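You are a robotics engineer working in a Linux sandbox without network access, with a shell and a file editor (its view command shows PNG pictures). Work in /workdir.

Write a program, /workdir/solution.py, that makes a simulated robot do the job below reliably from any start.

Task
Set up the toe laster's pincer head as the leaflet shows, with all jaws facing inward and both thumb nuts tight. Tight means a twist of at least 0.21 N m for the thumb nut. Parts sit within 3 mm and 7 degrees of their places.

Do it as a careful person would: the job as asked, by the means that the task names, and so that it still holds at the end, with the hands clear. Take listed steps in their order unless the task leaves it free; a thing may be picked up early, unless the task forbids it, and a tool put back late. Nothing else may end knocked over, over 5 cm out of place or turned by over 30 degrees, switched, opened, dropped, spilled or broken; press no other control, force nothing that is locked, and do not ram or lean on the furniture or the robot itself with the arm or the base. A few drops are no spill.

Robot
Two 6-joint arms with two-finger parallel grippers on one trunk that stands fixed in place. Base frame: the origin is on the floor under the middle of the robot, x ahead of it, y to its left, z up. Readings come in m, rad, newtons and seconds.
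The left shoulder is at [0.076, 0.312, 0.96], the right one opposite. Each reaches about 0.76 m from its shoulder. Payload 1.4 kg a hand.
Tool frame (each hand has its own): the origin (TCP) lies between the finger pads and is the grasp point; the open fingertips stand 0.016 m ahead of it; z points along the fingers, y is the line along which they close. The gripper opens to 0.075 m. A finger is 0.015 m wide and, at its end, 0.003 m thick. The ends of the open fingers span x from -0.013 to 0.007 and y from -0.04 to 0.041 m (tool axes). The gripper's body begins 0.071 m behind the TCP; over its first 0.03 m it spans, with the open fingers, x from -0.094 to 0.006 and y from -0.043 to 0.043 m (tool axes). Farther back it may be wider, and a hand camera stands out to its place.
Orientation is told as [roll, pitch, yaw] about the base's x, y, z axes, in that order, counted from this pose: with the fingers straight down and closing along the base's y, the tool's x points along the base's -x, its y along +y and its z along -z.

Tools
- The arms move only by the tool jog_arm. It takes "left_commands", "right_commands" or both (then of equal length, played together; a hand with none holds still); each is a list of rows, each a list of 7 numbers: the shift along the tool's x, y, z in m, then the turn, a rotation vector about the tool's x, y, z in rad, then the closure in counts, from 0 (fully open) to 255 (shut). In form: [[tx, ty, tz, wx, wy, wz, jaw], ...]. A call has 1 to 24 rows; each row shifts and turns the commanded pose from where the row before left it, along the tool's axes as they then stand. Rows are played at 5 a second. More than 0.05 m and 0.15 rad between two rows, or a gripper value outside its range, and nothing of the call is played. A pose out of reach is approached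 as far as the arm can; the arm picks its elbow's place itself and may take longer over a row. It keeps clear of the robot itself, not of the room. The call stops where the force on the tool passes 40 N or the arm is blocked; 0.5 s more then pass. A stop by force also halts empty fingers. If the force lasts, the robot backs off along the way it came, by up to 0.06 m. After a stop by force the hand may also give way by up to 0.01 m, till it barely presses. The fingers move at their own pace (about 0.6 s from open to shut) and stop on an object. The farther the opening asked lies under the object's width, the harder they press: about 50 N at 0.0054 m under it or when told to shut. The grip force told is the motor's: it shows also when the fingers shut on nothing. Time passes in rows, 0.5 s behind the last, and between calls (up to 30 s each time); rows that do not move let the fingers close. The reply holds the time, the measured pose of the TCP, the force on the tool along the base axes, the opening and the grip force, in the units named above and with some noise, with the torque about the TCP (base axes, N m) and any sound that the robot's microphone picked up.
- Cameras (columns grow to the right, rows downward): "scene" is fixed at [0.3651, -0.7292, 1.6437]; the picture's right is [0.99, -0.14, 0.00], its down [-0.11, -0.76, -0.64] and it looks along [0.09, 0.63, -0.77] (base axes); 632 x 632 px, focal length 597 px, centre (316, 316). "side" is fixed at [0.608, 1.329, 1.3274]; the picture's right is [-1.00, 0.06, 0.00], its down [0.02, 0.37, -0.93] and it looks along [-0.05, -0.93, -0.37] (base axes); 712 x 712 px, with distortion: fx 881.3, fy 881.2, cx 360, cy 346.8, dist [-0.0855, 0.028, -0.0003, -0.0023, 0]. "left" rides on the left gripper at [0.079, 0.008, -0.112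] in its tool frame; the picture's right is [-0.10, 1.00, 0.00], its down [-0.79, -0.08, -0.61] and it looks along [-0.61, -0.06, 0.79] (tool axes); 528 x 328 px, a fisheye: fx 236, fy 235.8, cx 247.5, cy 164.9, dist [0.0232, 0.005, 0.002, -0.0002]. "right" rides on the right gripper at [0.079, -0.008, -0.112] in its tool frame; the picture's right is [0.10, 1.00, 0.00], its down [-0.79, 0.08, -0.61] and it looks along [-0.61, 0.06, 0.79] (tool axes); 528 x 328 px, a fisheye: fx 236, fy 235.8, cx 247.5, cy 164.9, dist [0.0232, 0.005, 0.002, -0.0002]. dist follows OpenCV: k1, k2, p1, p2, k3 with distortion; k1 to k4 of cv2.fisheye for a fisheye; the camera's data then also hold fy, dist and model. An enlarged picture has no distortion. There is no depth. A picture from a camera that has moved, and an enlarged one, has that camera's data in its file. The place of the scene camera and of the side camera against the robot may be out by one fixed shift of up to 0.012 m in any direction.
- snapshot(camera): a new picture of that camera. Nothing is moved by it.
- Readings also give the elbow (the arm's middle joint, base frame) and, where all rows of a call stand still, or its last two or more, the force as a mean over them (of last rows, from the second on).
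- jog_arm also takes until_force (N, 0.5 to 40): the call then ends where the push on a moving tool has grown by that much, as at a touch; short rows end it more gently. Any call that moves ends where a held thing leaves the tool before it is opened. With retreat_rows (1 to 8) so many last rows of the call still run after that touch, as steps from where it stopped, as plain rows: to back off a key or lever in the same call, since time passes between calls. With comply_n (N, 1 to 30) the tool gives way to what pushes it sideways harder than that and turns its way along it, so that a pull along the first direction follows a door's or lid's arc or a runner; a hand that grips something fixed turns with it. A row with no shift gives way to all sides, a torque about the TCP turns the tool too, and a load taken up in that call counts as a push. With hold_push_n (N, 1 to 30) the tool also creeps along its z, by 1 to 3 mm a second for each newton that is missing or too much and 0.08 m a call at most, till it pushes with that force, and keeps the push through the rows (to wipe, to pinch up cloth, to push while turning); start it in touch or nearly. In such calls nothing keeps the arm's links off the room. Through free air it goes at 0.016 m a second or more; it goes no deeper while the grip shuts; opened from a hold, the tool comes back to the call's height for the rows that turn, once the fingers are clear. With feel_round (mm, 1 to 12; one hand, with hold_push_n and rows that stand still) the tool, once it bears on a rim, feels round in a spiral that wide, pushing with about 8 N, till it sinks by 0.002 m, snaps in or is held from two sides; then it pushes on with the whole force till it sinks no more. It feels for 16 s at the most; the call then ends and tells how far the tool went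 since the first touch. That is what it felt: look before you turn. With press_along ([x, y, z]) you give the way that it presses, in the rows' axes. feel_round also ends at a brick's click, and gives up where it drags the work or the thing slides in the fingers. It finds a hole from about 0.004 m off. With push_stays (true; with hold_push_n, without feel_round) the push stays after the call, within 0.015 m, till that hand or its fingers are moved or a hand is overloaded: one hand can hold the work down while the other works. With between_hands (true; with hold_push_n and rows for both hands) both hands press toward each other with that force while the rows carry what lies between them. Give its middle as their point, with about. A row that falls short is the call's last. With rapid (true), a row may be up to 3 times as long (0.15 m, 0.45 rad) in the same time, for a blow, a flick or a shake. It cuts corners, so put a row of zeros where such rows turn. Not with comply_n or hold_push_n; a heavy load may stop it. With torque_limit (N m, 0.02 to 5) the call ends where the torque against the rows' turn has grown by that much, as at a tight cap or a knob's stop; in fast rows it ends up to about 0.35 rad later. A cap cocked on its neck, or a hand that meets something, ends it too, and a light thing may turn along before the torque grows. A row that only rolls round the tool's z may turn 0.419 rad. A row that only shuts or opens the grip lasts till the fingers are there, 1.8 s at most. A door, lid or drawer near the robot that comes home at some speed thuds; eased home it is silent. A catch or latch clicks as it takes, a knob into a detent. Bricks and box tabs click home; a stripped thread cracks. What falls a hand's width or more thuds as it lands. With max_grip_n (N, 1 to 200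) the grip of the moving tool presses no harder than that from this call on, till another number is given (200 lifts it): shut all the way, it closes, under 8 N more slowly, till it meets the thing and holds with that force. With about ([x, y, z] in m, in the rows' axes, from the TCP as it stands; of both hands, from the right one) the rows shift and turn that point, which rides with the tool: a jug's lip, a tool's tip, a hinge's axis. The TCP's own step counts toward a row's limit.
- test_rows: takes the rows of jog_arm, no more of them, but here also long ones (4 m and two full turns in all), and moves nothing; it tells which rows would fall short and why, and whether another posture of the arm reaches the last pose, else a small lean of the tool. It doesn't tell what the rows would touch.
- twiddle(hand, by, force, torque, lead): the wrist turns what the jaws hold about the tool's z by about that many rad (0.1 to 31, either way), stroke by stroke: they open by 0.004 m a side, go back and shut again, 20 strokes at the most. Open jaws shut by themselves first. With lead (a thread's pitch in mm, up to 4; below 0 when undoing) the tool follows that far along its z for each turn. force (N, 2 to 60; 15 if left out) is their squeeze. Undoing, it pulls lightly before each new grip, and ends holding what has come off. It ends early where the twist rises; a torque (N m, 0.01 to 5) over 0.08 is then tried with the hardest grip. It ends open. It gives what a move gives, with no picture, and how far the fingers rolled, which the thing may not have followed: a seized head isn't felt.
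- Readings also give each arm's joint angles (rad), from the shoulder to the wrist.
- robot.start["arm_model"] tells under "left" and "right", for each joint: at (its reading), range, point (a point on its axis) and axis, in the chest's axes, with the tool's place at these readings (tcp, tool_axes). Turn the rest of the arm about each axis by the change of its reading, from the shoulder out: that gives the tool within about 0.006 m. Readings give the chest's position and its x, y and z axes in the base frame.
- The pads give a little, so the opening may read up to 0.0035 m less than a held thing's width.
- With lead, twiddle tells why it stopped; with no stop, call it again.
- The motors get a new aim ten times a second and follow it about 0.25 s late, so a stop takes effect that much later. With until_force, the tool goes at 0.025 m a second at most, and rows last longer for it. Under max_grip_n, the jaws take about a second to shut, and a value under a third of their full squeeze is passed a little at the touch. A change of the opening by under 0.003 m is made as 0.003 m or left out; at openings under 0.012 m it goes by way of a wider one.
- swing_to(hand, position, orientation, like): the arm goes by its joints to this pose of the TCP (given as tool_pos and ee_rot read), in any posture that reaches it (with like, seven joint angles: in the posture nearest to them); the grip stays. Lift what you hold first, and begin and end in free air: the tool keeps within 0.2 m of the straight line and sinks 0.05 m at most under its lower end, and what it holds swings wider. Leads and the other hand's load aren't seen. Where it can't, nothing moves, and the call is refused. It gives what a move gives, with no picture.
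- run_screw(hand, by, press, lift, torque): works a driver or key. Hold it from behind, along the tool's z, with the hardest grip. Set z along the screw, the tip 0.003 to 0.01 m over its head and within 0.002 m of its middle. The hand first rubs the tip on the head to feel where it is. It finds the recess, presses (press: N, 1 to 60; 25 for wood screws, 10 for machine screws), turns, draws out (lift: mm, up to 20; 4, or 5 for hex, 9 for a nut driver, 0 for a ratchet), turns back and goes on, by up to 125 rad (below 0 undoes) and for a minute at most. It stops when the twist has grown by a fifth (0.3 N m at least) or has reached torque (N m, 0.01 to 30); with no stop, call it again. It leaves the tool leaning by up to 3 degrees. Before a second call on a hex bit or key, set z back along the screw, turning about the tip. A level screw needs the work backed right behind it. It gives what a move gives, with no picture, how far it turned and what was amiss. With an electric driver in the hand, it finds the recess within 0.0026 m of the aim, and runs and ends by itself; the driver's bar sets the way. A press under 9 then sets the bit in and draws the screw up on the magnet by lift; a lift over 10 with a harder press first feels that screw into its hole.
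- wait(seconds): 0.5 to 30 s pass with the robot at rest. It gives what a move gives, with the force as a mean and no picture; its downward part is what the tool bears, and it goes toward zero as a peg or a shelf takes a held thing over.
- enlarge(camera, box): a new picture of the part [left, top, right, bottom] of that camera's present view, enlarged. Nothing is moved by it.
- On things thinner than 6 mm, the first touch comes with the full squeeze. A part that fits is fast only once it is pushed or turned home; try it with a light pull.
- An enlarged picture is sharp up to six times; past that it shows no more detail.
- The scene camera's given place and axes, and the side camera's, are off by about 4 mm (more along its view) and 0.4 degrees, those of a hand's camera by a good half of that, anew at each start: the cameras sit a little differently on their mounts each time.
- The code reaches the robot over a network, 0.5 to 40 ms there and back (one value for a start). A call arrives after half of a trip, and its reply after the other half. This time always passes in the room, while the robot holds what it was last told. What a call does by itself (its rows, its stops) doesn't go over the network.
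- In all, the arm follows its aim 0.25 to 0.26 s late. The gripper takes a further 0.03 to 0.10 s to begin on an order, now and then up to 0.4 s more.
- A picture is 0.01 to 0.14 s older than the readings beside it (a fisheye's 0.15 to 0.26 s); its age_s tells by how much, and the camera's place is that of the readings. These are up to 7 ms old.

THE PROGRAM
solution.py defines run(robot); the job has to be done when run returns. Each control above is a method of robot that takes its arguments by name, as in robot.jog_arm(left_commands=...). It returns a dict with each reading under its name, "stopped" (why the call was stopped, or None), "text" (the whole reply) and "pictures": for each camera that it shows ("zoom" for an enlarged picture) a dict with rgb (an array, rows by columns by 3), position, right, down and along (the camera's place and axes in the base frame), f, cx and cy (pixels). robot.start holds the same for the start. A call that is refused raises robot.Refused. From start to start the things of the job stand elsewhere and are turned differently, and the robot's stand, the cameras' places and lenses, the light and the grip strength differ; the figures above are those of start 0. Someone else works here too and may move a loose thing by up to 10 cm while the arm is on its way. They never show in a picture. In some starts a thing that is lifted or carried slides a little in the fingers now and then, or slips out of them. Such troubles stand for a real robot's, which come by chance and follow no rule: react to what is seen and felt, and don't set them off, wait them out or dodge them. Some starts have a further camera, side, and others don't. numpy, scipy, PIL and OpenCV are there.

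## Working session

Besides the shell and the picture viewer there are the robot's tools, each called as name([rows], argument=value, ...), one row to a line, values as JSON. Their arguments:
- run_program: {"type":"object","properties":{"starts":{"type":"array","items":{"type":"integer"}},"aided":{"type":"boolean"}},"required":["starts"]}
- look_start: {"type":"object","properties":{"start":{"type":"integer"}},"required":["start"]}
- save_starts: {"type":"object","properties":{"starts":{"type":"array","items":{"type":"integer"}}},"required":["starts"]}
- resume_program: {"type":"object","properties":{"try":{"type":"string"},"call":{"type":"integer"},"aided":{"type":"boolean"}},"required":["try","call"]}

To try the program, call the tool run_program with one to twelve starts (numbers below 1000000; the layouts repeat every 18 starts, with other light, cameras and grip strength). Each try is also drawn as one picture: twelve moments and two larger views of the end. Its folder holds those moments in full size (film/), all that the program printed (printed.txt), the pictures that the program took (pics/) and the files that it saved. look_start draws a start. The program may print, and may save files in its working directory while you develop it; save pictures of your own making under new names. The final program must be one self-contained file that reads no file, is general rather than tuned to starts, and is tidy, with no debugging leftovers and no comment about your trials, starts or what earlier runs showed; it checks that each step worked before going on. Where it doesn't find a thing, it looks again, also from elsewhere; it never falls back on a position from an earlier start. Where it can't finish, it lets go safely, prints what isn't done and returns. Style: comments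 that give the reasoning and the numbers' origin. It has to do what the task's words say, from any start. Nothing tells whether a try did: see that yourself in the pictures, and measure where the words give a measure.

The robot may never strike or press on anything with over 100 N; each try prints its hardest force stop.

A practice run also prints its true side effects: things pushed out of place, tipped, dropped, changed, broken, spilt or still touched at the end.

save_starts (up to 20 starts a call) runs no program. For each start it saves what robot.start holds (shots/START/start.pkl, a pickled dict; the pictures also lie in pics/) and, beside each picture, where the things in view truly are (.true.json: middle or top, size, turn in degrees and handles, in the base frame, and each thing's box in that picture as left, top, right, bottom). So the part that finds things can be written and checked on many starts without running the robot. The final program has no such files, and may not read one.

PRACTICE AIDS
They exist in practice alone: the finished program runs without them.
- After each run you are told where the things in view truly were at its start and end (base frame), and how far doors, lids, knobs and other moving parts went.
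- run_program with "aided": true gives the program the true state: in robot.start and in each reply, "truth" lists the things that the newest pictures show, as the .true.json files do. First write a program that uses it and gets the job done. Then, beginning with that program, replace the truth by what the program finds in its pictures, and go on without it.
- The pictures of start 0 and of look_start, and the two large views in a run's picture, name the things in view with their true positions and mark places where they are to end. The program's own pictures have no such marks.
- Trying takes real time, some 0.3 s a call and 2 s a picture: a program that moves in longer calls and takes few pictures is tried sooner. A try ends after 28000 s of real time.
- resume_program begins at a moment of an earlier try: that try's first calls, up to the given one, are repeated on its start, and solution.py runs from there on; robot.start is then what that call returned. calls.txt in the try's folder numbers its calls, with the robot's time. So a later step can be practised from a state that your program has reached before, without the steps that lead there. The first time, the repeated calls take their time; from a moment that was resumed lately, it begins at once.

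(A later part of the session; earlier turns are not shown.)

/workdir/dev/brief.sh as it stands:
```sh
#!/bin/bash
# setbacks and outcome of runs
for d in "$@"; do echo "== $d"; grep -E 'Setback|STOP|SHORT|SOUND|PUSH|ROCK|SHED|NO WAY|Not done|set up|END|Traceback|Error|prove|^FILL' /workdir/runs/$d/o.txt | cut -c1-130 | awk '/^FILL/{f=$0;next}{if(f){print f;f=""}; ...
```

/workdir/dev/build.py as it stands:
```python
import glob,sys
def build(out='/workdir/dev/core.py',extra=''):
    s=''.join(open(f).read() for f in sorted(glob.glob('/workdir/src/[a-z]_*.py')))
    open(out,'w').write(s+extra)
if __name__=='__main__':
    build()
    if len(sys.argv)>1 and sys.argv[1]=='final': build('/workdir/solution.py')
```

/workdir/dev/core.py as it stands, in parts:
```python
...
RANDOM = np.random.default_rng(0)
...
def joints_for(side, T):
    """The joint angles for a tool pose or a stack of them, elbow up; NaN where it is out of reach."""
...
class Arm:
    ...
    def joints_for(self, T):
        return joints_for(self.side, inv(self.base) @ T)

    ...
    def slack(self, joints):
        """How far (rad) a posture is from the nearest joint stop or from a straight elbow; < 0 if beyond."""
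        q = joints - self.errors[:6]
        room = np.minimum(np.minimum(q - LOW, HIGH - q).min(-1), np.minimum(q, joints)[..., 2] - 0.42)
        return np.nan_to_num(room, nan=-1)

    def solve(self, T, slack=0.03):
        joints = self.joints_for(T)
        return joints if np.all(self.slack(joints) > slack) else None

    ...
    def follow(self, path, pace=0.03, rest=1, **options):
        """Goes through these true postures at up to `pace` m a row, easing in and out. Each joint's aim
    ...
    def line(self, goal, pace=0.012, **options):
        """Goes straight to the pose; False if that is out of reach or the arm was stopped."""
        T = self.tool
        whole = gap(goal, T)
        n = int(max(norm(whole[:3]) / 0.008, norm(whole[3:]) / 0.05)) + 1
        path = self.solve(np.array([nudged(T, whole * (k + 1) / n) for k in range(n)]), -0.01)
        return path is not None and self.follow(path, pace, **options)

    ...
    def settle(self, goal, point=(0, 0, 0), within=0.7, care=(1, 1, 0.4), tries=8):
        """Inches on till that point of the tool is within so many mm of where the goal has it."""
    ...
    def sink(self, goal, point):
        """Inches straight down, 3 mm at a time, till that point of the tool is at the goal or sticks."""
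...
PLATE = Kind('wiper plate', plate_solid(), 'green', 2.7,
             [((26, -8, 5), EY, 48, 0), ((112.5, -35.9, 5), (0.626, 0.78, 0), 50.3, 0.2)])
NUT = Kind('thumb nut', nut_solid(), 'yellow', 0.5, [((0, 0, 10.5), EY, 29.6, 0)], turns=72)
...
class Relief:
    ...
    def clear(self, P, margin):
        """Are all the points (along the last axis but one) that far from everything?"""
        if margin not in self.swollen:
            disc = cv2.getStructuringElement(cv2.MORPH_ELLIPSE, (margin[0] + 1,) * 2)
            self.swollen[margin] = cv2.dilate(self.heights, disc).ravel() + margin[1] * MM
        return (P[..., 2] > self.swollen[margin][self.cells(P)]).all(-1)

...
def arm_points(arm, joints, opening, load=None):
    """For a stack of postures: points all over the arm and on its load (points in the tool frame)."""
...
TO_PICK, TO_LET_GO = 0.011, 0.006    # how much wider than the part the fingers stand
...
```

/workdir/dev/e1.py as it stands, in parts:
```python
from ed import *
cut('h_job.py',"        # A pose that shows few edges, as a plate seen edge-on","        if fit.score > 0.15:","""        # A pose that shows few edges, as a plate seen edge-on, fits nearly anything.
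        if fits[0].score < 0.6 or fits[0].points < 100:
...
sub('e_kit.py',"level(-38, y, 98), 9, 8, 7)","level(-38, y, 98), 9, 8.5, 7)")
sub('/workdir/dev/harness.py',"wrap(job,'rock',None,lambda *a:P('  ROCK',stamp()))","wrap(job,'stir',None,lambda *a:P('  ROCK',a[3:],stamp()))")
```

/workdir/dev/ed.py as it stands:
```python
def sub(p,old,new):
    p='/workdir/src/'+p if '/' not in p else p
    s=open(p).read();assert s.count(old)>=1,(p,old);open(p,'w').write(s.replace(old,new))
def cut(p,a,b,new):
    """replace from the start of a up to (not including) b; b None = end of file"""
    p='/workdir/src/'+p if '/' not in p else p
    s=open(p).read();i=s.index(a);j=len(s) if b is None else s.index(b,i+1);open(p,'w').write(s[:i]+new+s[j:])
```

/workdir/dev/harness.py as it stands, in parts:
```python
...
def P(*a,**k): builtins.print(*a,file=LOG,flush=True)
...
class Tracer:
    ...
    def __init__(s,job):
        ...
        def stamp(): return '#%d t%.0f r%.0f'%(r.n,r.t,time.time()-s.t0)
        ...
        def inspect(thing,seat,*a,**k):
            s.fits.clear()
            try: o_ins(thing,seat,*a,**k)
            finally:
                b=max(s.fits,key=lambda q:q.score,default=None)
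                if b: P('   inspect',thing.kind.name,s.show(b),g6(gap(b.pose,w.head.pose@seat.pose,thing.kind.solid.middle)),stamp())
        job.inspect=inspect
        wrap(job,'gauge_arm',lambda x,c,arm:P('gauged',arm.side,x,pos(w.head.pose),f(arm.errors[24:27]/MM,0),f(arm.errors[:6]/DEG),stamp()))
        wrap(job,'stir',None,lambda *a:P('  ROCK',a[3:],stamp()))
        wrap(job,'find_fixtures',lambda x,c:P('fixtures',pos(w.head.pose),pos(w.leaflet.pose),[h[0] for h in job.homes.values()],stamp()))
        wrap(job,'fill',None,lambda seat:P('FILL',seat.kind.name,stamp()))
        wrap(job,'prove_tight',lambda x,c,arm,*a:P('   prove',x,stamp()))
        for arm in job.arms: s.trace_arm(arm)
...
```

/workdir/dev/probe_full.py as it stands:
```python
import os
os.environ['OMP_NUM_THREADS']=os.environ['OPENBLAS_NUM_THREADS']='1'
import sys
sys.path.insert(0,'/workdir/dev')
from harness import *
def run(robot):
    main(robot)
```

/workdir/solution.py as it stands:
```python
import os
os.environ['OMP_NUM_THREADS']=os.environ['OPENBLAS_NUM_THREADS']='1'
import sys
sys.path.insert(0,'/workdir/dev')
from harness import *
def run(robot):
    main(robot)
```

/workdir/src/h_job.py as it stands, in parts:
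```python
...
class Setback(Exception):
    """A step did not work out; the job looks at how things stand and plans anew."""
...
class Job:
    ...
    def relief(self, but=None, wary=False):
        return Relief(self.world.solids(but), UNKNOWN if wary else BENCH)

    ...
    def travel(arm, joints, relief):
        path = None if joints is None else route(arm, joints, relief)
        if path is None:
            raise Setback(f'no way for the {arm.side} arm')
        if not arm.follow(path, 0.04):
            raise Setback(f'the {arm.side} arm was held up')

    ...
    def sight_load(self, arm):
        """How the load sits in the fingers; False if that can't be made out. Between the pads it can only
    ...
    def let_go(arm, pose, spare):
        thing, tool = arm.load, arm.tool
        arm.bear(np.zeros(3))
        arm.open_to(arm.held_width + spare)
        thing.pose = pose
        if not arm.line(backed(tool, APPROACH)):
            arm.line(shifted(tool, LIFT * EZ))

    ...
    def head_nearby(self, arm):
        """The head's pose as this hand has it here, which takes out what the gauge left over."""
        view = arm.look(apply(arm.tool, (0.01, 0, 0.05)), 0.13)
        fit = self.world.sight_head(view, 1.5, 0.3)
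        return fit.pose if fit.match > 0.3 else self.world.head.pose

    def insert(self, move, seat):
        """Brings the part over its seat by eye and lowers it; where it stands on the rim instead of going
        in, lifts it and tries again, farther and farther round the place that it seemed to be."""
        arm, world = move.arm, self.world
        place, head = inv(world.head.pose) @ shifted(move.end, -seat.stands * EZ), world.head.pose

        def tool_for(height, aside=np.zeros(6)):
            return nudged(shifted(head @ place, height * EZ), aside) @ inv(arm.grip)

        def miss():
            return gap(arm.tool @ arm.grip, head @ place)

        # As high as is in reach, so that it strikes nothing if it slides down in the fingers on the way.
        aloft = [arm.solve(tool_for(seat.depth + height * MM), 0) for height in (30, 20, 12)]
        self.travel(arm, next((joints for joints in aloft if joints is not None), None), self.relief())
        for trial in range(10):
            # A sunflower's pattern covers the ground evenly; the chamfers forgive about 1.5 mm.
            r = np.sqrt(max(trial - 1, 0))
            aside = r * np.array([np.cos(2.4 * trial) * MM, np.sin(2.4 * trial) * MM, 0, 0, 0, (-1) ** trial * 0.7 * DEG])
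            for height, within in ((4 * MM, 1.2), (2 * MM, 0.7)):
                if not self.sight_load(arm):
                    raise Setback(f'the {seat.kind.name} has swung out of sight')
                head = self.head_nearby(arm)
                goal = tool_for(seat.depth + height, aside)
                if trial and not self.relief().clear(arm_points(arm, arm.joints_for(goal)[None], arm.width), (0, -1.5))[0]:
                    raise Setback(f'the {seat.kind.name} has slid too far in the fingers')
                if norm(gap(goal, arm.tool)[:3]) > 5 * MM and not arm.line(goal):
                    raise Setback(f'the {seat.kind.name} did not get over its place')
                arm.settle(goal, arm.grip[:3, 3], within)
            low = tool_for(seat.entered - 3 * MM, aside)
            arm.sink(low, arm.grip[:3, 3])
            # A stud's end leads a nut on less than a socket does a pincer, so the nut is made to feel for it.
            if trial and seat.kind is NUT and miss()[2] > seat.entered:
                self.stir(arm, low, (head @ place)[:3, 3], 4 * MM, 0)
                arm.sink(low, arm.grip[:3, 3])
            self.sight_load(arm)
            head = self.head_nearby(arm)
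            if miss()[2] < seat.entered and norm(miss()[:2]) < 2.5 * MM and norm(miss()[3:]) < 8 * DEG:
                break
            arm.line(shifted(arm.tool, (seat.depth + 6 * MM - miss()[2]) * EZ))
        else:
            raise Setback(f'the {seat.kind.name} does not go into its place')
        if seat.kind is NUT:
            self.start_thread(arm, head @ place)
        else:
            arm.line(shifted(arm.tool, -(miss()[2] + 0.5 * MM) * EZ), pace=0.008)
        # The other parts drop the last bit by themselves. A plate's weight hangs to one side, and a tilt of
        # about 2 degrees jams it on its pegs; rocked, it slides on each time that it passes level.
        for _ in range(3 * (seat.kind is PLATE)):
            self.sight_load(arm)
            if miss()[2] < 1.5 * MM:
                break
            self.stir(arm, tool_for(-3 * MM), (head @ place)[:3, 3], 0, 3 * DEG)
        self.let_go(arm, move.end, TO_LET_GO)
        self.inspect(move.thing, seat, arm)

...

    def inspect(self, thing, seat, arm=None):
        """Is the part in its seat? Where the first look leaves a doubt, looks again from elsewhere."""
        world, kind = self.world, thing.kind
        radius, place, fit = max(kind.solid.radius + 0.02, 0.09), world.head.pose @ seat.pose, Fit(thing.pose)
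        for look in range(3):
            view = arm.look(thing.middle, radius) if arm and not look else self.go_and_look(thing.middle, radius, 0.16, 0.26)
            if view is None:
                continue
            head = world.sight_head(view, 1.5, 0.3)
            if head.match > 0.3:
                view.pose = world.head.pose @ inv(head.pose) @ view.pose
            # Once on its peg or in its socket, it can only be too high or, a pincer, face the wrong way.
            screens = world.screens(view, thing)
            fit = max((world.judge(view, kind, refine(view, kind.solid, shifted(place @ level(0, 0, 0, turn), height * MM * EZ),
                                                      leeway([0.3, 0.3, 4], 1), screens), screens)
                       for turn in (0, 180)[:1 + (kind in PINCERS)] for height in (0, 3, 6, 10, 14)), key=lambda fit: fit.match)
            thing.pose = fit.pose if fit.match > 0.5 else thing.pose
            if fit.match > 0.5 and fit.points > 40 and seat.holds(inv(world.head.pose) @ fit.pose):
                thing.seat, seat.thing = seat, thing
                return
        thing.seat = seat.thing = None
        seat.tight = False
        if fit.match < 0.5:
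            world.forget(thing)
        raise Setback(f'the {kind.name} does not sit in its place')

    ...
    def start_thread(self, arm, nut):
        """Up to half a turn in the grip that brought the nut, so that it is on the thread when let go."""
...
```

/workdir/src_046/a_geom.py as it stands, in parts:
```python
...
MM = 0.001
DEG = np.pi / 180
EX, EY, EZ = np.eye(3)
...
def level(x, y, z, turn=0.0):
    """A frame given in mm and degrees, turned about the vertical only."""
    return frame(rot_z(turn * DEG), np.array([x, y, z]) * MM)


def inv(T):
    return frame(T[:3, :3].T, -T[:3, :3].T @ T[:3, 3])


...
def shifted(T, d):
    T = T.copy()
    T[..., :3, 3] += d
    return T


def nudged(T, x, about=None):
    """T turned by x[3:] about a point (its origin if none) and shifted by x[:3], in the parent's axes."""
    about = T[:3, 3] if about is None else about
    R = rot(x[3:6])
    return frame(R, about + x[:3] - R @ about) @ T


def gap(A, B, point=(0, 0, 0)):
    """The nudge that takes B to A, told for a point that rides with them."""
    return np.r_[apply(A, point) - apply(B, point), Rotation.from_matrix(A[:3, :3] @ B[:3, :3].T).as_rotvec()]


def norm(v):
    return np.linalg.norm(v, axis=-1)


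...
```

```bash
cd /workdir/dev; cat vm.py; python3 vm.py 047_start216 127 128 133 134 139 140; sed -n 1,104p ../src/b_models.py | grep -n -A22 'def plate_solid\|def head_solid' | head -70
```

```text
import sys,cv2,numpy as np
# vm.py run n1 n2 ... : montage of traced views
run=sys.argv[1];ims=[]
for n in sys.argv[2:]:
    im=cv2.imread('/workdir/runs/%s/v%03d.jpg'%(run,int(n)));s=min(520/im.shape[1],400/im.shape[0]);im=cv2.resize(im,None,fx=s,fy=s,interpolation=cv2.INTER_AREA)
    c=np.zeros((400,520,3),np.uint8);c[:im.shape[0],:im.shape[1]]=im;cv2.putText(c,n,(5,20),0,.7,(0,255,255),2);ims.append(c)
while len(ims)%3: ims.append(np.zeros((400,520,3),np.uint8))
cv2.imwrite('/workdir/view/m.jpg',np.vstack([np.hstack(ims[k:k+3]) for k in range(0,len(ims),3)]))
17:def head_solid():
18-    outer, inner = np.arccos(-40 / 98), np.arccos(-40 / 63)
19-    horseshoe = np.vstack([arc(98, 78, -outer, outer, 41, (-12, 0)), arc(63, 43, inner, -inner, 41, (-12, 0))])
20-    prisms = [Prism(box_ring(250, 270, corner=15), 0, 12, fillet=1, hide='b'),
21-              Prism(horseshoe, 12, 30, False, [box_ring(18.6, 16.6, (x, y), a) for x, y, a in SOCKETS], hide='bs')]
22-    for x, top in ((-4, 50), (-95, 40)):
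23-        prisms += [Prism(circle(25, (x, 0)), 12, top, False, hide='b')]
24-        prisms += peg(box_ring(12, 12, (x, 0)), box_ring(8.8, 8.8, (x, 0)), top, top + 13, 2.8)
25-    for s in (1, -1):
26-        prisms += [Prism(circle(16, (98.8, 62 * s)), 12, 88, False, hide='b'),
27-                   Prism(span(-56, 30, 99 * s, 125 * s), 12, 88, fillet=3, hide='b')]
28-        for x, top in ((-38, 107), (14, 101)):
29-            prisms += peg(circle(8.2, (x, 112 * s)), circle(5.2, (x, 112 * s)), 88, top, 1.5, 'bt')
30-        prisms += [Prism(circle(9.4, (x, 120 * s), 12), 12, 15, False, hide='bs') for x in (110, -110)]
31-    return Solid(prisms, 2)
32-
33-
34-def pincer_solid(width):
35-    """Origin under the foot of the steel shank, jaws toward x."""
36-    front = [(9, 48), (17.9, 67.4), (15.6, 71.4), (8, 66.8), (1.2, 48)]
37-    rear = [(-1.2, 48), (6.4, 67.1), (14, 71.9), (12.2, 73.9), (-2.9, 66), (-9, 48)]
38-    return Solid([Prism(box_ring(14.8, 12.8), 0, 2.8, False, taper=box_ring(18, 16), hide='ts'),
39-                  Prism(box_ring(18, 16), 2.8, 30, False), Prism(box_ring(17.6, 15.6), 30, 48, hide='bt')]
--
58:def plate_solid():
59-    """Origin under the stud's hole, x toward the pin's hole. Turned over, it fits the right side."""
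60-    hollow = arc(98.8, 80, np.arcsin(12.5 / 80), np.arccos(-43.7 / 98.8), 25, (26, -112))
61-    outline = np.vstack([[(-17.7, 16), (88.3, 16), (154.2, -36.7), (154.2, -99.5)], hollow])
62-    return Solid([Prism(outline, 0, 10, holes=[circle(8.6), circle(8.6, (52, 0))], hide='s')], 2.5, 0.3)
63-
64-
65-def nut_solid():
66-    """The knob has twelve sides, near enough to a circle; its collar goes below."""
67-    return Solid([Prism(circle(29.6, n=28), 5.4, 16, holes=[circle(8.8)]), Prism(circle(17.2), 0, 5.4, hide='t')], 1, 0.3)
68-
69-
70-def holder_solid():
71-    """Its sockets lie along the middle line, y; holders differ in how many they have."""
72-    return Solid([Prism(box_ring(60, 190, corner=5), 0, 20)], 2.5)
73-
74-
75-def leaflet_solid():
76-    """The board leans back at 60 degrees on a foot; origin under the middle of its lower edge."""
77-    return Solid([Prism(span(0, 306, -210, 210), -1, 0, pose=frame(rot(-60 * DEG * EY)), hide='bs'),
78-                  Prism([(3, 0), (193, 0), (154, 260)], -205, 205, False, pose=SIDEWAYS, hide='bts')], 6)
79-
80-
```

View /workdir/view/m.jpg

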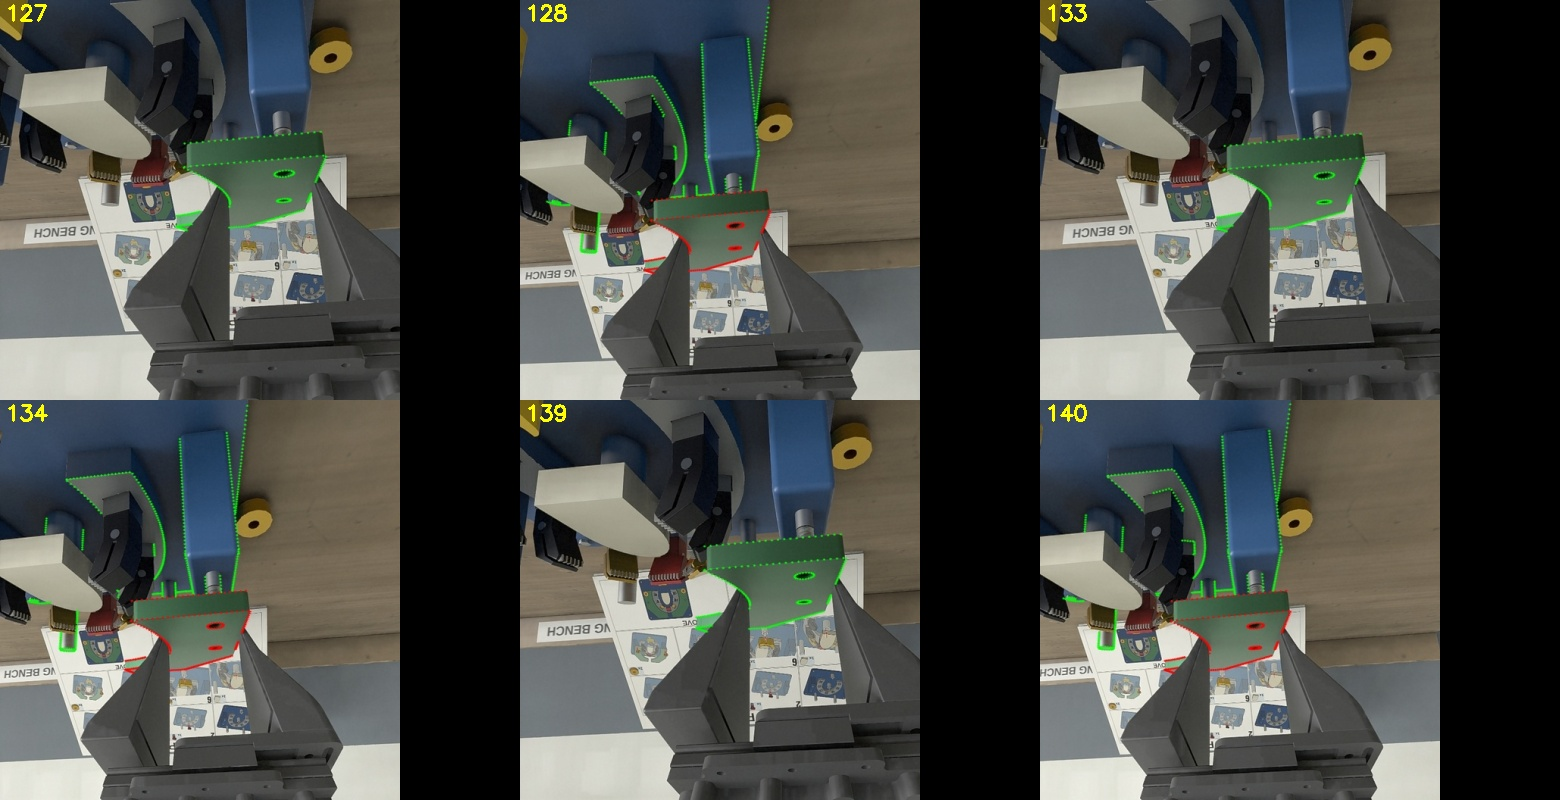

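```bash
cd /workdir/runs; awk '/^FILL last/{c++} /^FILL wiper/{c++} c==1' 047_start210/o.txt | cut -c1-120 | grep -v '^      v' > /tmp/g.txt; head -24 /tmp/g.txt; echo ...; grep -A2 'sink' /tmp/g.txt | grep -v '^--' | awk 'NR%3!=0' | head -24; tail -22 /tmp/g.txt
```

```text
FILL last guide #436 t567 r774
  way last guide right [264 -185 740]y-81 cost 0.0 tilt 0>0 w54 seat #436 t567 r776
    sight last guide v089 s0.76 m0.80 f0.94 n288 [-0.1 -0.2 -0.2 -0.0 -0.1 -0.1]
      line 1 [0.7 1.4 0.7 0.5 0.1 0.3] F [-0 -0 0]
      settle 1 [-0.2 0.0 -0.4 -0.1 0.3 0.0] F [0 -1 0]
      line 1 [-0.2 -0.1 -1.0 -0.1 0.1 -0.1] F [0 1 -2]
    load v090 s0.80 m0.84 f0.95 n262 [0.1 0.3 0.0 0.2 -0.1 -0.1] w53.6
  way last guide right held cost 0.0 tilt 0>0 w54 seat #446 t583 r791
    load v091 s0.84 m0.88 f0.94 n263 [0.2 -0.1 -0.3 0.1 0.0 -0.0] w53.6
    head m0.83 548 [0.6 0.3 -0.4 0.1 0.0 -0.0]
      line 1 [-0.8 -0.8 -0.4 -0.1 0.3 -0.1] F [0 -0 0]
      settle 1 [-0.8 -0.8 -0.4 -0.1 0.3 -0.1] F [0 -0 0]
    load v093 s0.84 m0.88 f0.95 n263 [0.0 0.0 -0.0 0.0 0.0 0.0] w53.6
    head m0.83 497 [0.2 0.3 -0.4 0.1 0.1 -0.0]
      settle 1 [0.5 -0.1 0.3 0.3 -0.2 -0.1] F [0 1 -1]
      sink 0 [-2.1 -1.3 -7.1 -0.0 0.4 -0.0] F [-1 -0 3]
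    load v095 s0.83 m0.88 f0.94 n263 [-0.0 0.0 0.0 -0.0 -0.0 0.0] w53.6
    head m0.84 476 [0.4 0.2 -0.6 0.1 0.1 -0.0]
      line 1 [3.6 1.7 2.6 0.5 -0.9 -0.1] F [0 -1 -2]
    load v097 s0.84 m0.89 f0.94 n263 [-0.0 -0.0 0.0 0.0 0.0 0.0] w53.6
    head m0.84 451 [-0.1 0.6 -0.3 0.1 0.1 0.0]
      settle 1 [0.0 -0.5 0.4 0.1 -0.2 -0.0] F [1 0 0]
    load v099 s0.83 m0.88 f0.94 n263 [0.0 0.0 -0.0 -0.0 -0.0 -0.0] w53.6
    head m0.85 453 [0.4 1.0 -0.3 0.2 0.0 0.0]
...
      sink 0 [-2.1 -1.3 -7.1 -0.0 0.4 -0.0] F [-1 -0 3]
    load v095 s0.83 m0.88 f0.94 n263 [-0.0 0.0 0.0 -0.0 -0.0 0.0] w53.6
      sink 0 [-2.4 -1.5 -7.3 -0.2 0.4 0.1] F [1 1 4]
    load v101 s0.84 m0.89 f0.95 n263 [-0.0 0.0 0.0 -0.0 -0.0 0.0] w53.6
      sink 0 [-1.6 -0.9 -7.0 0.0 0.2 -0.1] F [-1 -0 2]
    load v107 s0.85 m0.90 f0.93 n263 [-0.0 0.0 0.0 0.0 -0.0 -0.0] w53.6
      sink 0 [-1.5 -1.4 -6.3 -0.2 0.1 -0.0] F [-1 -2 4]
    load v113 s0.83 m0.88 f0.94 n263 [0.0 -0.0 -0.1 -0.0 -0.0 -0.0] w53.6
      sink 0 [0.5 0.2 -7.3 0.4 -0.2 0.0] F [-3 -1 6]
    load v119 s0.85 m0.90 f0.94 n263 [-0.0 0.0 0.0 0.0 0.0 -0.0] w53.6
      sink 0 [-0.2 -0.3 -7.1 0.0 -0.2 -0.0] F [1 0 6]
    load v125 s0.83 m0.88 f0.94 n262 [-0.0 0.0 0.0 0.0 -0.0 0.0] w53.6
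      sink 0 [-1.6 -0.3 -6.5 -0.0 0.0 -0.0] F [-1 0 6]
    load v131 s0.85 m0.90 f0.93 n263 [0.0 -0.0 -0.1 -0.0 -0.0 -0.0] w53.6
      sink 0 [-0.6 -0.4 -7.1 -0.3 0.1 0.1] F [-0 -0 5]
    load v137 s0.83 m0.87 f0.93 n262 [0.0 -0.0 -0.0 -0.0 -0.0 -0.0] w53.6
      sink 0 [-0.7 -0.9 -7.1 -0.1 -0.0 0.1] F [1 1 3]
    load v143 s0.85 m0.89 f0.94 n262 [-0.0 -0.0 0.0 0.0 0.0 0.0] w53.6
      sink 0 [0.8 0.7 -7.1 0.1 -0.4 0.0] F [-2 -1 4]
    load v149 s0.85 m0.90 f0.94 n262 [-0.1 0.0 0.0 -0.0 -0.1 0.0] w53.6
      sink 0 [0.9 0.7 1.0 0.3 -0.2 -0.1] F [-0 -0 0]
    load v156 s0.82 m0.87 f0.94 n263 [0.0 0.0 -0.0 -0.0 -0.0 0.0] w53.6
      settle 1 [-0.3 0.2 -0.8 0.0 -0.1 0.2] F [0 -0 0]
      sink 0 [0.8 0.7 -7.1 0.1 -0.4 0.0] F [-2 -1 4]
    load v149 s0.85 m0.90 f0.94 n262 [-0.1 0.0 0.0 -0.0 -0.1 0.0] w53.6
    head m0.83 429 [0.6 0.2 -0.7 0.1 0.0 -0.1]
      line 1 [3.8 2.2 2.2 0.4 -0.7 0.0] F [-0 -1 -2]
Setback: the last guide does not go into its place.
    load v151 s0.85 m0.90 f0.94 n262 [-0.0 0.0 0.0 -0.0 0.0 0.0] w53.6
  way last guide right held cost 2.3 tilt 1>0 w54 seat #615 t678 r970
    load v152 s0.76 m0.80 f0.95 n263 [0.0 -0.0 -0.4 -0.0 -0.3 -0.0] w53.6
    head m0.83 535 [0.3 0.9 -0.1 -0.0 -0.0 0.2]
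      line 1 [-0.5 -0.5 -0.3 0.0 -0.0 -0.2] F [0 1 1]
      settle 1 [-0.5 -0.5 -0.3 0.0 -0.0 -0.2] F [0 1 1]
    load v154 s0.84 m0.88 f0.95 n263 [0.0 0.0 0.4 -0.0 0.3 0.0] w53.6
    head m0.82 491 [-0.2 0.2 -0.6 0.1 0.1 -0.0]
      settle 1 [-0.6 -0.2 -0.7 0.2 -0.1 -0.1] F [0 -0 -0]
      sink 0 [0.9 0.7 1.0 0.3 -0.2 -0.1] F [-0 -0 0]
    load v156 s0.82 m0.87 f0.94 n263 [0.0 0.0 -0.0 -0.0 -0.0 0.0] w53.6
    head m0.84 417 [-0.3 -0.1 -0.5 0.0 0.1 0.0]
      line 1 [-1.2 -0.6 -0.9 -0.0 0.1 -0.0] F [0 -0 3]
      line 1 [1.6 0.8 2.5 0.2 -0.4 0.0] F [0 -0 -1]
    head m0.85 227 [-1.2 0.2 -0.8 0.1 0.0 -0.0]
   inspect last guide v158 s0.86 m0.90 f0.93 n289 [0.0 -0.1 1.0 -0.2 0.0 -0.0] #634 t691 r991
```

```bash
cd /workdir/dev; export OMP_NUM_THREADS=1 OPENBLAS_NUM_THREADS=1; cp -r ../src ../src_047; cat > e3.py <<'EOF'
from ed import *
cut('h_job.py',"    def insert(self, move, seat):","    def inspect(",'''    def insert(self, move, seat):
        """Brings the part over its seat by eye and lowers it. Where it stands on the rim instead of going
        in, feels round for the way; failing that, lifts it and tries again, farther and farther aside."""
        arm, world = move.arm, self.world
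        place, head = inv(world.head.pose) @ shifted(move.end, -seat.stands * EZ), world.head.pose

        def tool_for(height, aside=np.zeros(6)):
            return nudged(shifted(head @ place, height * EZ), aside) @ inv(arm.grip)

        def miss():
            return gap(arm.tool @ arm.grip, head @ place)

        def hover(height, aside, within):
            nonlocal head
            if not self.sight_load(arm):
                raise Setback(f'the {seat.kind.name} has swung out of sight')
            head = self.head_nearby(arm)
            goal = tool_for(seat.depth + height, aside)
            if aside.any() and not self.relief().clear(arm_points(arm, arm.joints_for(goal)[None], arm.width), (0, -1.5))[0]:
                raise Setback(f'the {seat.kind.name} has slid too far in the fingers')
            if norm(gap(goal, arm.tool)[:3]) > 5 * MM and not arm.line(goal):
                raise Setback(f'the {seat.kind.name} did not get over its place')
            arm.settle(goal, arm.grip[:3, 3], within)

        def goes_in(aside):
            nonlocal head
            # Feeling twice lets a plate find first its stud and then its pin.
            for felt in range(3):
                if felt:
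                    self.stir(arm, tool_for(miss()[2] - 2.5 * MM, aside), shift=4 * MM, twist=3 * DEG)
                arm.sink(tool_for(seat.entered - 3 * MM, aside), arm.grip[:3, 3])
                self.sight_load(arm)
                head = self.head_nearby(arm)
                aslant, height = norm(miss()[3:]) > 8 * DEG, miss()[2]
                if aslant or not seat.entered < height < seat.depth + 3 * MM:
                    return not aslant and height < seat.entered and norm(miss()[:2]) < 3 * MM
            return False

        # As high as is in reach, so that it strikes nothing if it slides down in the fingers on the way.
        aloft = [arm.solve(tool_for(seat.depth + height * MM), 0) for height in (30, 20, 12)]
        self.travel(arm, next((joints for joints in aloft if joints is not None), None), self.relief())
        for trial in range(7):
            # A sunflower's pattern covers the ground evenly; the chamfers forgive about 1.5 mm.
            aside = 1.2 * MM * np.sqrt(trial) * np.r_[np.cos(2.4 * trial), np.sin(2.4 * trial), np.zeros(4)]
            hover(4 * MM, aside, within=1.2)
            hover(2 * MM, aside, within=0.7)
            if goes_in(aside):
                break
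            arm.line(shifted(arm.tool, (seat.depth + 6 * MM - miss()[2]) * EZ))
        else:
            raise Setback(f'the {seat.kind.name} does not go into its place')
        if seat.kind is NUT:
            self.start_thread(arm, head @ place)
        else:
            arm.line(shifted(arm.tool, -(miss()[2] + 0.5 * MM) * EZ), pace=0.008)
        # The other parts drop the last bit by themselves. A plate's weight hangs to one side, and a tilt of
        # about 2 degrees jams it on its pegs; rocked, it slides on each time that it passes level.
        for _ in range(3 * (seat.kind is PLATE)):
            self.sight_load(arm)
            if miss()[2] < 1.5 * MM:
                break
            self.stir(arm, tool_for(-3 * MM), tilt=3 * DEG)
        self.let_go(arm, move.end, TO_LET_GO)
        self.inspect(move.thing, seat, arm)

    @staticmethod
    def stir(arm, tool, shift=0.0, tilt=0.0, twist=0.0):
        """Takes the load's foot round that pose in a spiral, out to this shift, tilt and twist, and back."""
        turn = np.linspace(0, 6 * np.pi, 40)
        spiral = np.sin(turn / 6)[:, None] * np.c_[np.cos(turn), np.sin(turn)]
        path = arm.joints_for(np.array([nudged(tool, np.r_[shift * way, 0, tilt * way, twist * way[0]], (tool @ arm.grip)[:3, 3])
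                                        for way in spiral]))
        arm.follow(path[arm.slack(path) > -0.01], 0.003 if shift else 0.008)

''')
sub('/workdir/dev/harness.py',"lambda *a:P('  ROCK',a[3:],stamp())","lambda *a,**k:P('  ROCK' if 'tilt' in k else '  FEEL',stamp())")
EOF
python3 e3.py; python3 build.py; grep -n -A8 'def nudged' ../src/a_geom.py
```

```text
64:def nudged(T, x, about=None):
65-    """T turned by x[3:] about a point (its origin if none) and shifted by x[:3], in the parent's axes."""
66-    about = T[:3, 3] if about is None else about
67-    R = rot(x[3:6])
68-    return frame(R, about + x[:3] - R @ about) @ T
69-
70-
71-def gap(A, B, point=(0, 0, 0)):
72-    """The nudge that takes B to A, told for a point that rides with them."""
```

```bash
cd /workdir/dev; python3 build.py; python3 - <<'EOF'
s=open('core.py').read()
old="aside = 1.2 * MM * np.sqrt(trial) * np.r_[np.cos(2.4 * trial), np.sin(2.4 * trial), np.zeros(4)]"
assert old in s
s=s.replace(old,old+"\n            if trial == 0: a_ = RANDOM.uniform(0, 6.28); aside = 2.6 * MM * np.r_[np.cos(a_), np.sin(a_), np.zeros(4)]")
open('core.py','w').write(s)
EOF
cp probe_full.py ../solution.py
```

```text
(no output)
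```

run_program(starts=[210,216,201,212], aided=true)

```text
start 210: the program ran to its end; ended at 1647 s after 1008 calls; force stops 0; side effects: none; picture: runs/048_start210/film.png
truly, at the start (base frame, m): toe pincer middle [0.559, -0.33, 0.777], turned 3.0 degrees; corner pincer middle [0.299, 0.371, 0.777], turned 147.0 degrees; corner pincer middle [0.366, -0.424, 0.777], turned 97.0 degrees; side pincer middle [0.339, 0.224, 0.783], turned -111.0 degrees; side pincer middle [0.289, -0.321, 0.783], turned -103.0 degrees; side pincer middle [0.306, 0.139, 0.783], turned -111.0 degrees; side pincer middle [0.289, 0.096, 0.783], turned -111.0 degrees; insole pad middle [0.439, 0.105, 0.75], turned 11.0 degrees; last guide middle [0.258, -0.182, 0.759], turned -171.0 degrees; wiper plate middle [0.532, 0.316, 0.745], turned -56.0 degrees; wiper plate middle [0.486, -0.474, 0.745], turned 65.0 degrees; thumb nut middle [0.538, 0.109, 0.748], turned -134.0 degrees; thumb nut middle [0.45, -0.268, 0.748], turned 115.0 degrees; pincer holder middle [0.318, 0.159, 0.75], turned -111.0 degrees; pincer holder middle [0.281, -0.376, 0.75], turned -103.0 degrees
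truly, at the end (base frame, m): toe pincer middle [0.499, -0.1, 0.789], turned -90.0 degrees; corner pincer middle [0.482, -0.135, 0.789], turned -138.0 degrees; corner pincer middle [0.482, -0.066, 0.789], turned -43.0 degrees; side pincer middle [0.405, -0.154, 0.789], turned 169.0 degrees; side pincer middle [0.446, -0.047, 0.789], turned -14.0 degrees; side pincer middle [0.405, -0.047, 0.789], turned 10.0 degrees; side pincer middle [0.446, -0.153, 0.789], turned -167.0 degrees; insole pad middle [0.435, -0.1, 0.8], turned -90.0 degrees; last guide middle [0.34, -0.1, 0.799], turned -90.0 degrees; wiper plate middle [0.465, -0.03, 0.833], turned -90.0 degrees; wiper plate middle [0.465, -0.17, 0.833], turned 90.0 degrees; thumb nut middle [0.397, -0.212, 0.846], turned -122.0 degrees; thumb nut middle [0.397, 0.012, 0.846], turned -31.0 degrees; pincer holder middle [0.28, -0.376, 0.75], turned -102.0 degrees

start 216: the program ran to its end; ended at 2242 s after 1215 calls; force stops 0; side effects: pincer on the floor; picture: runs/048_start216/film.png
truly, at the start (base frame, m): toe pincer middle [0.388, -0.402, 0.777], turned 126.0 degrees; corner pincer middle [0.544, 0.252, 0.777], turned 136.0 degrees; corner pincer middle [0.473, -0.481, 0.777], turned -93.0 degrees; side pincer middle [0.423, 0.332, 0.783], turned -99.0 degrees; side pincer middle [0.458, -0.225, 0.783], turned -94.0 degrees; side pincer middle [0.408, 0.241, 0.783], turned -99.0 degrees; side pincer middle [0.401, 0.196, 0.783], turned -99.0 degrees; insole pad middle [0.422, 0.058, 0.75], turned -10.0 degrees; last guide middle [0.41, -0.112, 0.759], turned -101.0 degrees; wiper plate middle [0.674, 0.415, 0.745], turned 38.0 degrees; wiper plate middle [0.651, -0.369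, 0.745], turned 51.0 degrees; thumb nut middle [0.598, 0.1, 0.748], turned -54.0 degrees; thumb nut middle [0.624, -0.226, 0.748], turned -2.0 degrees; pincer holder middle [0.417, 0.263, 0.75], turned -99.0 degrees; pincer holder middle [0.459, -0.28, 0.75], turned -94.0 degrees
truly, at the end (base frame, m): toe pincer middle [0.649, -0.05, 0.789], turned -90.0 degrees; corner pincer middle [0.145, -0.198, 0.01], turned -153.0 degrees; corner pincer middle [0.632, -0.015, 0.789], turned -42.0 degrees; side pincer middle [0.423, 0.332, 0.783], turned -99.0 degrees; side pincer middle [0.458, -0.225, 0.783], turned -94.0 degrees; side pincer middle [0.408, 0.241, 0.783], turned -99.0 degrees; side pincer middle [0.401, 0.196, 0.783], turned -99.0 degrees; insole pad middle [0.422, 0.058, 0.75], turned -10.0 degrees; last guide middle [0.41, -0.112, 0.759], turned -101.0 degrees; wiper plate middle [0.641, 0.407, 0.745], turned 38.0 degrees; wiper plate middle [0.651, -0.369, 0.745], turned 51.0 degrees; thumb nut middle [0.598, 0.1, 0.748], turned -54.0 degrees; thumb nut middle [0.624, -0.226, 0.748], turned -2.0 degrees; pincer holder middle [0.417, 0.263, 0.75], turned -99.0 degrees
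/workdir/dev/core.py:1153: RuntimeWarning: invalid value encountered in cast
  i = ((P[..., 0] - self.ORIGIN[0]) / self.CELL).astype(np.int32).clip(0, self.SHAPE[0] - 1)
/workdir/dev/core.py:1154: RuntimeWarning: invalid value encountered in cast
  j = ((P[..., 1] - self.ORIGIN[1]) / self.CELL).astype(np.int32).clip(0, self.SHAPE[1] - 1)

start 201: the program ran to its end; ended at 1607 s after 940 calls; force stops 0; side effects: none; picture: runs/048_start201/film.png
truly, at the start (base frame, m): toe pincer middle [0.317, -0.395, 0.777], turned 139.0 degrees; corner pincer middle [0.289, 0.331, 0.777], turned -159.0 degrees; corner pincer middle [0.45, -0.272, 0.777], turned 61.0 degrees; side pincer middle [0.258, 0.139, 0.783], turned -113.0 degrees; side pincer middle [0.204, -0.329, 0.783], turned -76.0 degrees; side pincer middle [0.222, 0.054, 0.783], turned -113.0 degrees; side pincer middle [0.204, 0.012, 0.783], turned -113.0 degrees; insole pad middle [0.383, 0.091, 0.75], turned -168.0 degrees; last guide middle [0.322, -0.452, 0.759], turned -179.0 degrees; wiper plate middle [0.476, 0.255, 0.745], turned 84.0 degrees; wiper plate middle [0.512, -0.444, 0.745], turned 98.0 degrees; thumb nut middle [0.554, 0.08, 0.748], turned 169.0 degrees; thumb nut middle [0.507, -0.334, 0.748], turned 67.0 degrees; pincer holder middle [0.235, 0.073, 0.75], turned -113.0 degrees; pincer holder middle [0.221, -0.381, 0.75], turned -76.0 degrees; leaflet middle [0.705, -0.133, 0.873], turned -89.0 degrees
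truly, at the end (base frame, m): toe pincer middle [0.448, -0.1, 0.789], turned -90.0 degrees; corner pincer middle [0.432, -0.135, 0.789], turned -137.0 degrees; corner pincer middle [0.432, -0.065, 0.789], turned -43.0 degrees; side pincer middle [0.395, -0.153, 0.789], turned -167.0 degrees; side pincer middle [0.354, -0.154, 0.789], turned 168.0 degrees; side pincer middle [0.396, -0.047, 0.789], turned -13.0 degrees; side pincer middle [0.354, -0.046, 0.789], turned 11.0 degrees; insole pad middle [0.385, -0.1, 0.8], turned -89.0 degrees; last guide middle [0.29, -0.1, 0.799], turned -90.0 degrees; wiper plate middle [0.416, -0.03, 0.833], turned -90.0 degrees; wiper plate middle [0.415, -0.17, 0.833], turned 90.0 degrees; thumb nut middle [0.347, -0.212, 0.846], turned 111.0 degrees; thumb nut middle [0.347, 0.012, 0.846], turned -176.0 degrees; pincer holder middle [0.222, -0.381, 0.75], turned -77.0 degrees

start 212: the program ran to its end; ended at 1554 s after 922 calls; force stops 0; side effects: none; picture: runs/048_start212/film.png
truly, at the start (base frame, m): toe pincer middle [0.415, -0.432, 0.777], turned 5.0 degrees; corner pincer middle [0.359, 0.292, 0.777], turned 179.0 degrees; corner pincer middle [0.211, -0.209, 0.777], turned 108.0 degrees; side pincer middle [0.22, 0.165, 0.783], turned -94.0 degrees; side pincer middle [0.258, -0.418, 0.783], turned -88.0 degrees; side pincer middle [0.214, 0.073, 0.783], turned -94.0 degrees; side pincer middle [0.211, 0.027, 0.783], turned -94.0 degrees; insole pad middle [0.336, 0.032, 0.75], turned 88.0 degrees; last guide middle [0.193, -0.467, 0.759], turned -105.0 degrees; wiper plate middle [0.463, 0.21, 0.745], turned 177.0 degrees; wiper plate middle [0.487, -0.48, 0.745], turned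 78.0 degrees; thumb nut middle [0.192, -0.109, 0.748], turned 97.0 degrees; thumb nut middle [0.62, -0.347, 0.748], turned 104.0 degrees; pincer holder middle [0.22, 0.096, 0.75], turned -94.0 degrees; pincer holder middle [0.264, -0.473, 0.75], turned -88.0 degrees
truly, at the end (base frame, m): toe pincer middle [0.448, -0.15, 0.789], turned -90.0 degrees; corner pincer middle [0.432, -0.184, 0.789], turned -137.0 degrees; corner pincer middle [0.432, -0.116, 0.789], turned -43.0 degrees; side pincer middle [0.354, -0.204, 0.789], turned 169.0 degrees; side pincer middle [0.395, -0.203, 0.789], turned -167.0 degrees; side pincer middle [0.395, -0.097, 0.789], turned -13.0 degrees; side pincer middle [0.355, -0.096, 0.789], turned 11.0 degrees; insole pad middle [0.385, -0.15, 0.8], turned -90.0 degrees; last guide middle [0.29, -0.15, 0.799], turned -90.0 degrees; wiper plate middle [0.415, -0.08, 0.833], turned -90.0 degrees; wiper plate middle [0.415, -0.22, 0.833], turned 90.0 degrees; thumb nut middle [0.347, -0.038, 0.846], turned -155.0 degrees; thumb nut middle [0.347, -0.262, 0.846], turned 105.0 degrees; pincer holder middle [0.264, -0.473, 0.75], turned -88.0 degrees
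```

```bash
cd /workdir/dev; bash brief.sh 048_start216 | grep -v 'torque grew' | cut -c1-150 | head -30; n=$(grep -n 'thud' ../runs/048_start216/o.txt | head -1 | cut -d: -f1); sed -n "$((n-60)),$((n+14))p" ../runs/048_start216/o.txt | grep -v '^      v' | cut -c1-150
```

```text
== 048_start216
FILL toe pincer #72 t105 r121
  PUSH wiper plate left [704 339 740]y128 -> [655 326 740]y128 cost 3.3 tool [704 425 759]y-30T135 #72 t105 r124
FILL corner pincer #154 t223 r270
Setback: the corner pincer has slid too far in the fingers.
  NO WAY corner pincer #336 t534 r820
  SHED #336 t534 r820
      STOP#342 jog_arm stopped in row 4 (right hand): the held thing left the tool; the commanded pose is now the measured one
Setback: the corner pincer was held in a way that leads nowhere.
Setback: the corner pincer has slid too far in the fingers.
  NO WAY corner pincer #427 t682 r1051
  SHED #427 t682 r1051
Setback: the corner pincer was held in a way that leads nowhere.
Setback: the corner pincer has swung out of sight.
  SHED #499 t793 r1218
Setback: the corner pincer was held in a way that leads nowhere.
FILL corner pincer #587 t935 r1416
      SOUND#629 ['heard: thud']
Setback: the corner pincer is not where it was.
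Setback: no corner pincer is to be seen.
Setback: no corner pincer is to be seen.
  NO WAY corner pincer #798 t1362 r1887
Setback: no grip takes the corner pincer to its place.
Setback: no corner pincer is to be seen.
Setback: no corner pincer is to be seen.
Setback: no corner pincer is to be seen.
      SHORT#1072 right row 8 (row 8: the arm would meet the robot's body; short by 0.034 m and 0.052 rad)
Setback: no corner pincer is to be seen.
      SHORT#1108 right row 5 (row 5: the arm would meet the robot's body; short by 0.008 m and 0.087 rad)
Setback: no corner pincer is to be seen.
    load v091 s0.67 m0.69 f0.88 n407 [0.1 0.0 -0.4 0.1 -0.3 0.0] w17.5
      line 1 [0.9 0.1 1.0 -0.1 -0.3 0.3] F [0 0 -1]
      settle 1 [0.9 0.1 0.0 -0.1 -0.3 0.3] F [0 0 -1]
      line 1 [0.1 0.1 -1.2 -0.0 0.1 -0.0] F [0 0 4]
      line 1 [0.1 -0.2 0.2 0.2 0.1 0.2] F [2 -1 -1]
  way corner pincer right [383 -153 748]y180T88 cost 11.4 tilt 38>53 w18 seat #545 t870 r1329
    sight corner pincer v092 s0.66 m0.68 f0.82 n421 [1.2 -1.2 1.5 -0.0 0.8 -0.4]
      line 1 [0.8 0.5 0.7 -0.1 -0.0 -0.1] F [-0 -1 1]
      line 1 [1.3 -0.2 -0.3 0.0 -0.2 -0.2] F [1 0 -0]
      settle 1 [-0.6 0.2 1.0 0.0 0.0 0.2] F [-1 -0 2]
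      line 1 [1.9 -0.5 0.7 0.1 -0.5 -0.0] F [0 -1 -3]
    load v093 s0.68 m0.71 f0.87 n379 [-0.6 -2.7 0.1 1.6 0.1 -1.7] w17.7
  way corner pincer right held cost 10.3 tilt 37>54 w18 seat #556 t893 r1353
    load v094 s0.77 m0.80 f0.77 n375 [-0.2 -0.1 0.2 0.1 -0.1 -0.1] w17.5
    head m0.83 907 [0.1 1.2 -0.7 0.1 0.1 -0.1]
      line 1 [0.4 0.5 -0.5 -0.2 0.1 0.1] F [0 0 -1]
      settle 1 [0.4 0.5 -0.5 -0.2 0.1 0.1] F [0 0 -1]
    load v096 s0.72 m0.76 f0.78 n264 [-0.5 0.1 0.6 0.0 -0.9 0.1] w17.5
    head m0.77 634 [-0.8 1.1 -0.2 0.1 -0.0 -0.1]
      settle 1 [-0.3 -0.2 1.4 0.1 0.2 0.3] F [-0 -0 -2]
      sink 0 [-1.8 0.1 -7.2 0.1 0.8 0.3] F [1 1 1]
    load v098 s0.70 m0.75 f0.77 n194 [0.2 -0.2 -0.5 0.2 -0.3 -0.0] w17.5
    head m0.76 593 [-0.9 0.3 -1.0 0.1 0.1 -0.2]
  FEEL #572 t906 r1377
      sink 0 [-0.9 -0.6 0.5 -0.7 -0.3 -0.0] F [-1 -1 -1]
    load v100 s0.65 m0.72 f0.73 n138 [0.0 -0.5 -0.2 -0.2 0.9 -0.8] w17.5
    head m0.51 465 [0.1 0.4 -0.7 0.4 -0.0 0.1]
      line 1 [0.1 0.6 -2.4 0.2 -0.1 0.0] F [0 -1 -0]
      line 1 [-1.5 -2.1 -0.5 -0.5 0.2 -0.0] F [3 1 -2]
    head m0.81 705 [-1.0 0.7 -0.1 0.1 -0.0 -0.1]
   inspect corner pincer v102 s0.64 m0.70 f0.56 n286 [0.2 0.2 0.1 -0.7 -0.1 0.4] #587 t935 r1416
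FILL corner pincer #587 t935 r1416
  way corner pincer left [557 266 749]y101T90 cost 13.0 tilt 20>20 w20 stop [406 -4 749]y45T90 #587 t935 r1421
    sight corner pincer v103 s0.73 m0.75 f0.68 n435 [1.1 -1.3 -0.1 0.2 -0.2 -0.1]
      line 1 [0.3 0.1 -0.8 -0.1 -0.2 0.0] F [-0 1 -0]
      settle 1 [-0.8 0.2 -0.5 -0.1 0.3 0.0] F [-0 0 -1]
      line 1 [4.4 -0.9 7.2 -0.3 -1.2 -0.0] F [-0 1 -2]
    load v104 s0.77 m0.81 f0.66 n319 [-0.1 -0.1 0.1 0.0 -0.2 -0.2] w19.8
  way corner pincer left held cost 12.3 tilt 20>20 w20 stop [406 -4 749]y45T90 #600 t962 r1447
    load v105 s0.83 m0.87 f0.65 n317 [0.0 0.0 -0.2 0.1 0.1 0.0] w19.8
      line 1 [-0.8 1.1 -1.9 0.4 0.2 0.1] F [0 0 -1]
      settle 1 [0.4 -0.2 1.1 0.0 -0.1 0.1] F [0 1 1]
      line 1 [-0.2 0.2 -2.5 -0.0 -0.0 -0.0] F [-1 2 2]
      line 1 [0.8 -1.5 3.3 -0.1 -0.1 -0.1] F [-0 0 -1]
  way corner pincer right [406 -4 749]y45T90 cost 9.2 tilt 40>50 w20 stop [363 -173 740]y135 #608 t976 r1471
    sight corner pincer v106 s0.68 m0.72 f0.77 n283 [2.2 4.5 0.1 0.3 0.2 0.3]
      line 1 [1.1 1.8 1.8 0.0 -0.1 0.1] F [-0 -0 0]
      line 1 [1.0 -0.4 0.8 -0.2 -0.1 -0.1] F [-1 -1 1]
      settle 1 [0.2 -0.4 -0.3 -0.1 0.1 -0.2] F [1 -0 1]
      line 1 [2.7 2.1 3.8 0.4 -0.5 0.0] F [-0 0 -2]
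    load v107 s0.77 m0.84 f0.83 n156 [-0.8 -0.1 -0.9 -0.0 -0.2 0.1] w19.8
  way corner pincer right held cost 8.2 tilt 40>50 w20 stop [363 -173 740]y135 #621 t1003 r1496
    load v108 s0.67 m0.72 f0.84 n177 [-0.5 0.2 0.7 -0.1 -0.0 0.1] w19.8
      line 1 [-1.8 -4.5 0.7 -1.1 0.1 -0.1] F [0 0 -1]
      settle 1 [0.3 1.0 1.2 0.1 0.1 0.3] F [0 -1 -0]
      line 1 [-1.3 -0.1 -2.3 0.2 0.3 -0.1] F [-1 -0 0]
      SOUND#629 ['heard: thud']
      line 1 [-0.1 0.3 -1.0 -0.3 0.3 0.2] F [-1 -0 -1]
  way corner pincer right [364 -174 740]y135 cost 4.5 tilt 36>36 w18 seat #630 t1017 r1520
    sight corner pincer v109 s0.17 m0.25 f0.33 n442 [-1.1 0.5 -0.0 0.1 0.3 -104.8]
Setback: the corner pincer is not where it was.
    sight thumb nut nofit [0.0 0.0 0.0 0.0 0.0 0.0]
  scan right v110 #653 t1042 r1549 missing ['corner pincer']
  scan scene v111 #656 t1049 r1555 missing ['corner pincer']
  scan right v112 #658 t1054 r1560 missing ['corner pincer']
  scan right v113 #662 t1063 r1573 missing ['corner pincer']
  scan right v114 #665 t1074 r1582 missing ['corner pincer']
  scan right v115 #669 t1082 r1593 missing ['corner pincer']
  scan right v116 #671 t1087 r1598 missing ['corner pincer']
  scan left v117 #675 t1100 r1609 missing ['corner pincer']
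  scan left v118 #678 t1104 r1613 missing ['corner pincer']
```

```bash
cd /workdir/dev; sed -n '622,632p' ../runs/048_start216/calls.txt; python3 vm.py 048_start216 106 107 108 109 110 111; ls ../runs/048_start216/film | head -14
```

```text
622 1008.3 s jog_arm
623 1009.5 s jog_arm
624 1009.5 s enlarge
625 1011.2 s jog_arm
626 1012.0 s swing_to
627 1012.9 s jog_arm
628 1013.6 s swing_to
629 1014.7 s jog_arm
630 1017.3 s jog_arm
631 1019.6 s jog_arm
632 1020.5 s jog_arm
00_0s.png
01_51s.png
02_126s.png
03_201s.png
04_313s.png
05_483s.png
06_751s.png
07_931s.png
08_1149s.png
09_1426s.png
10_1865s.png
11_2242s.png
```

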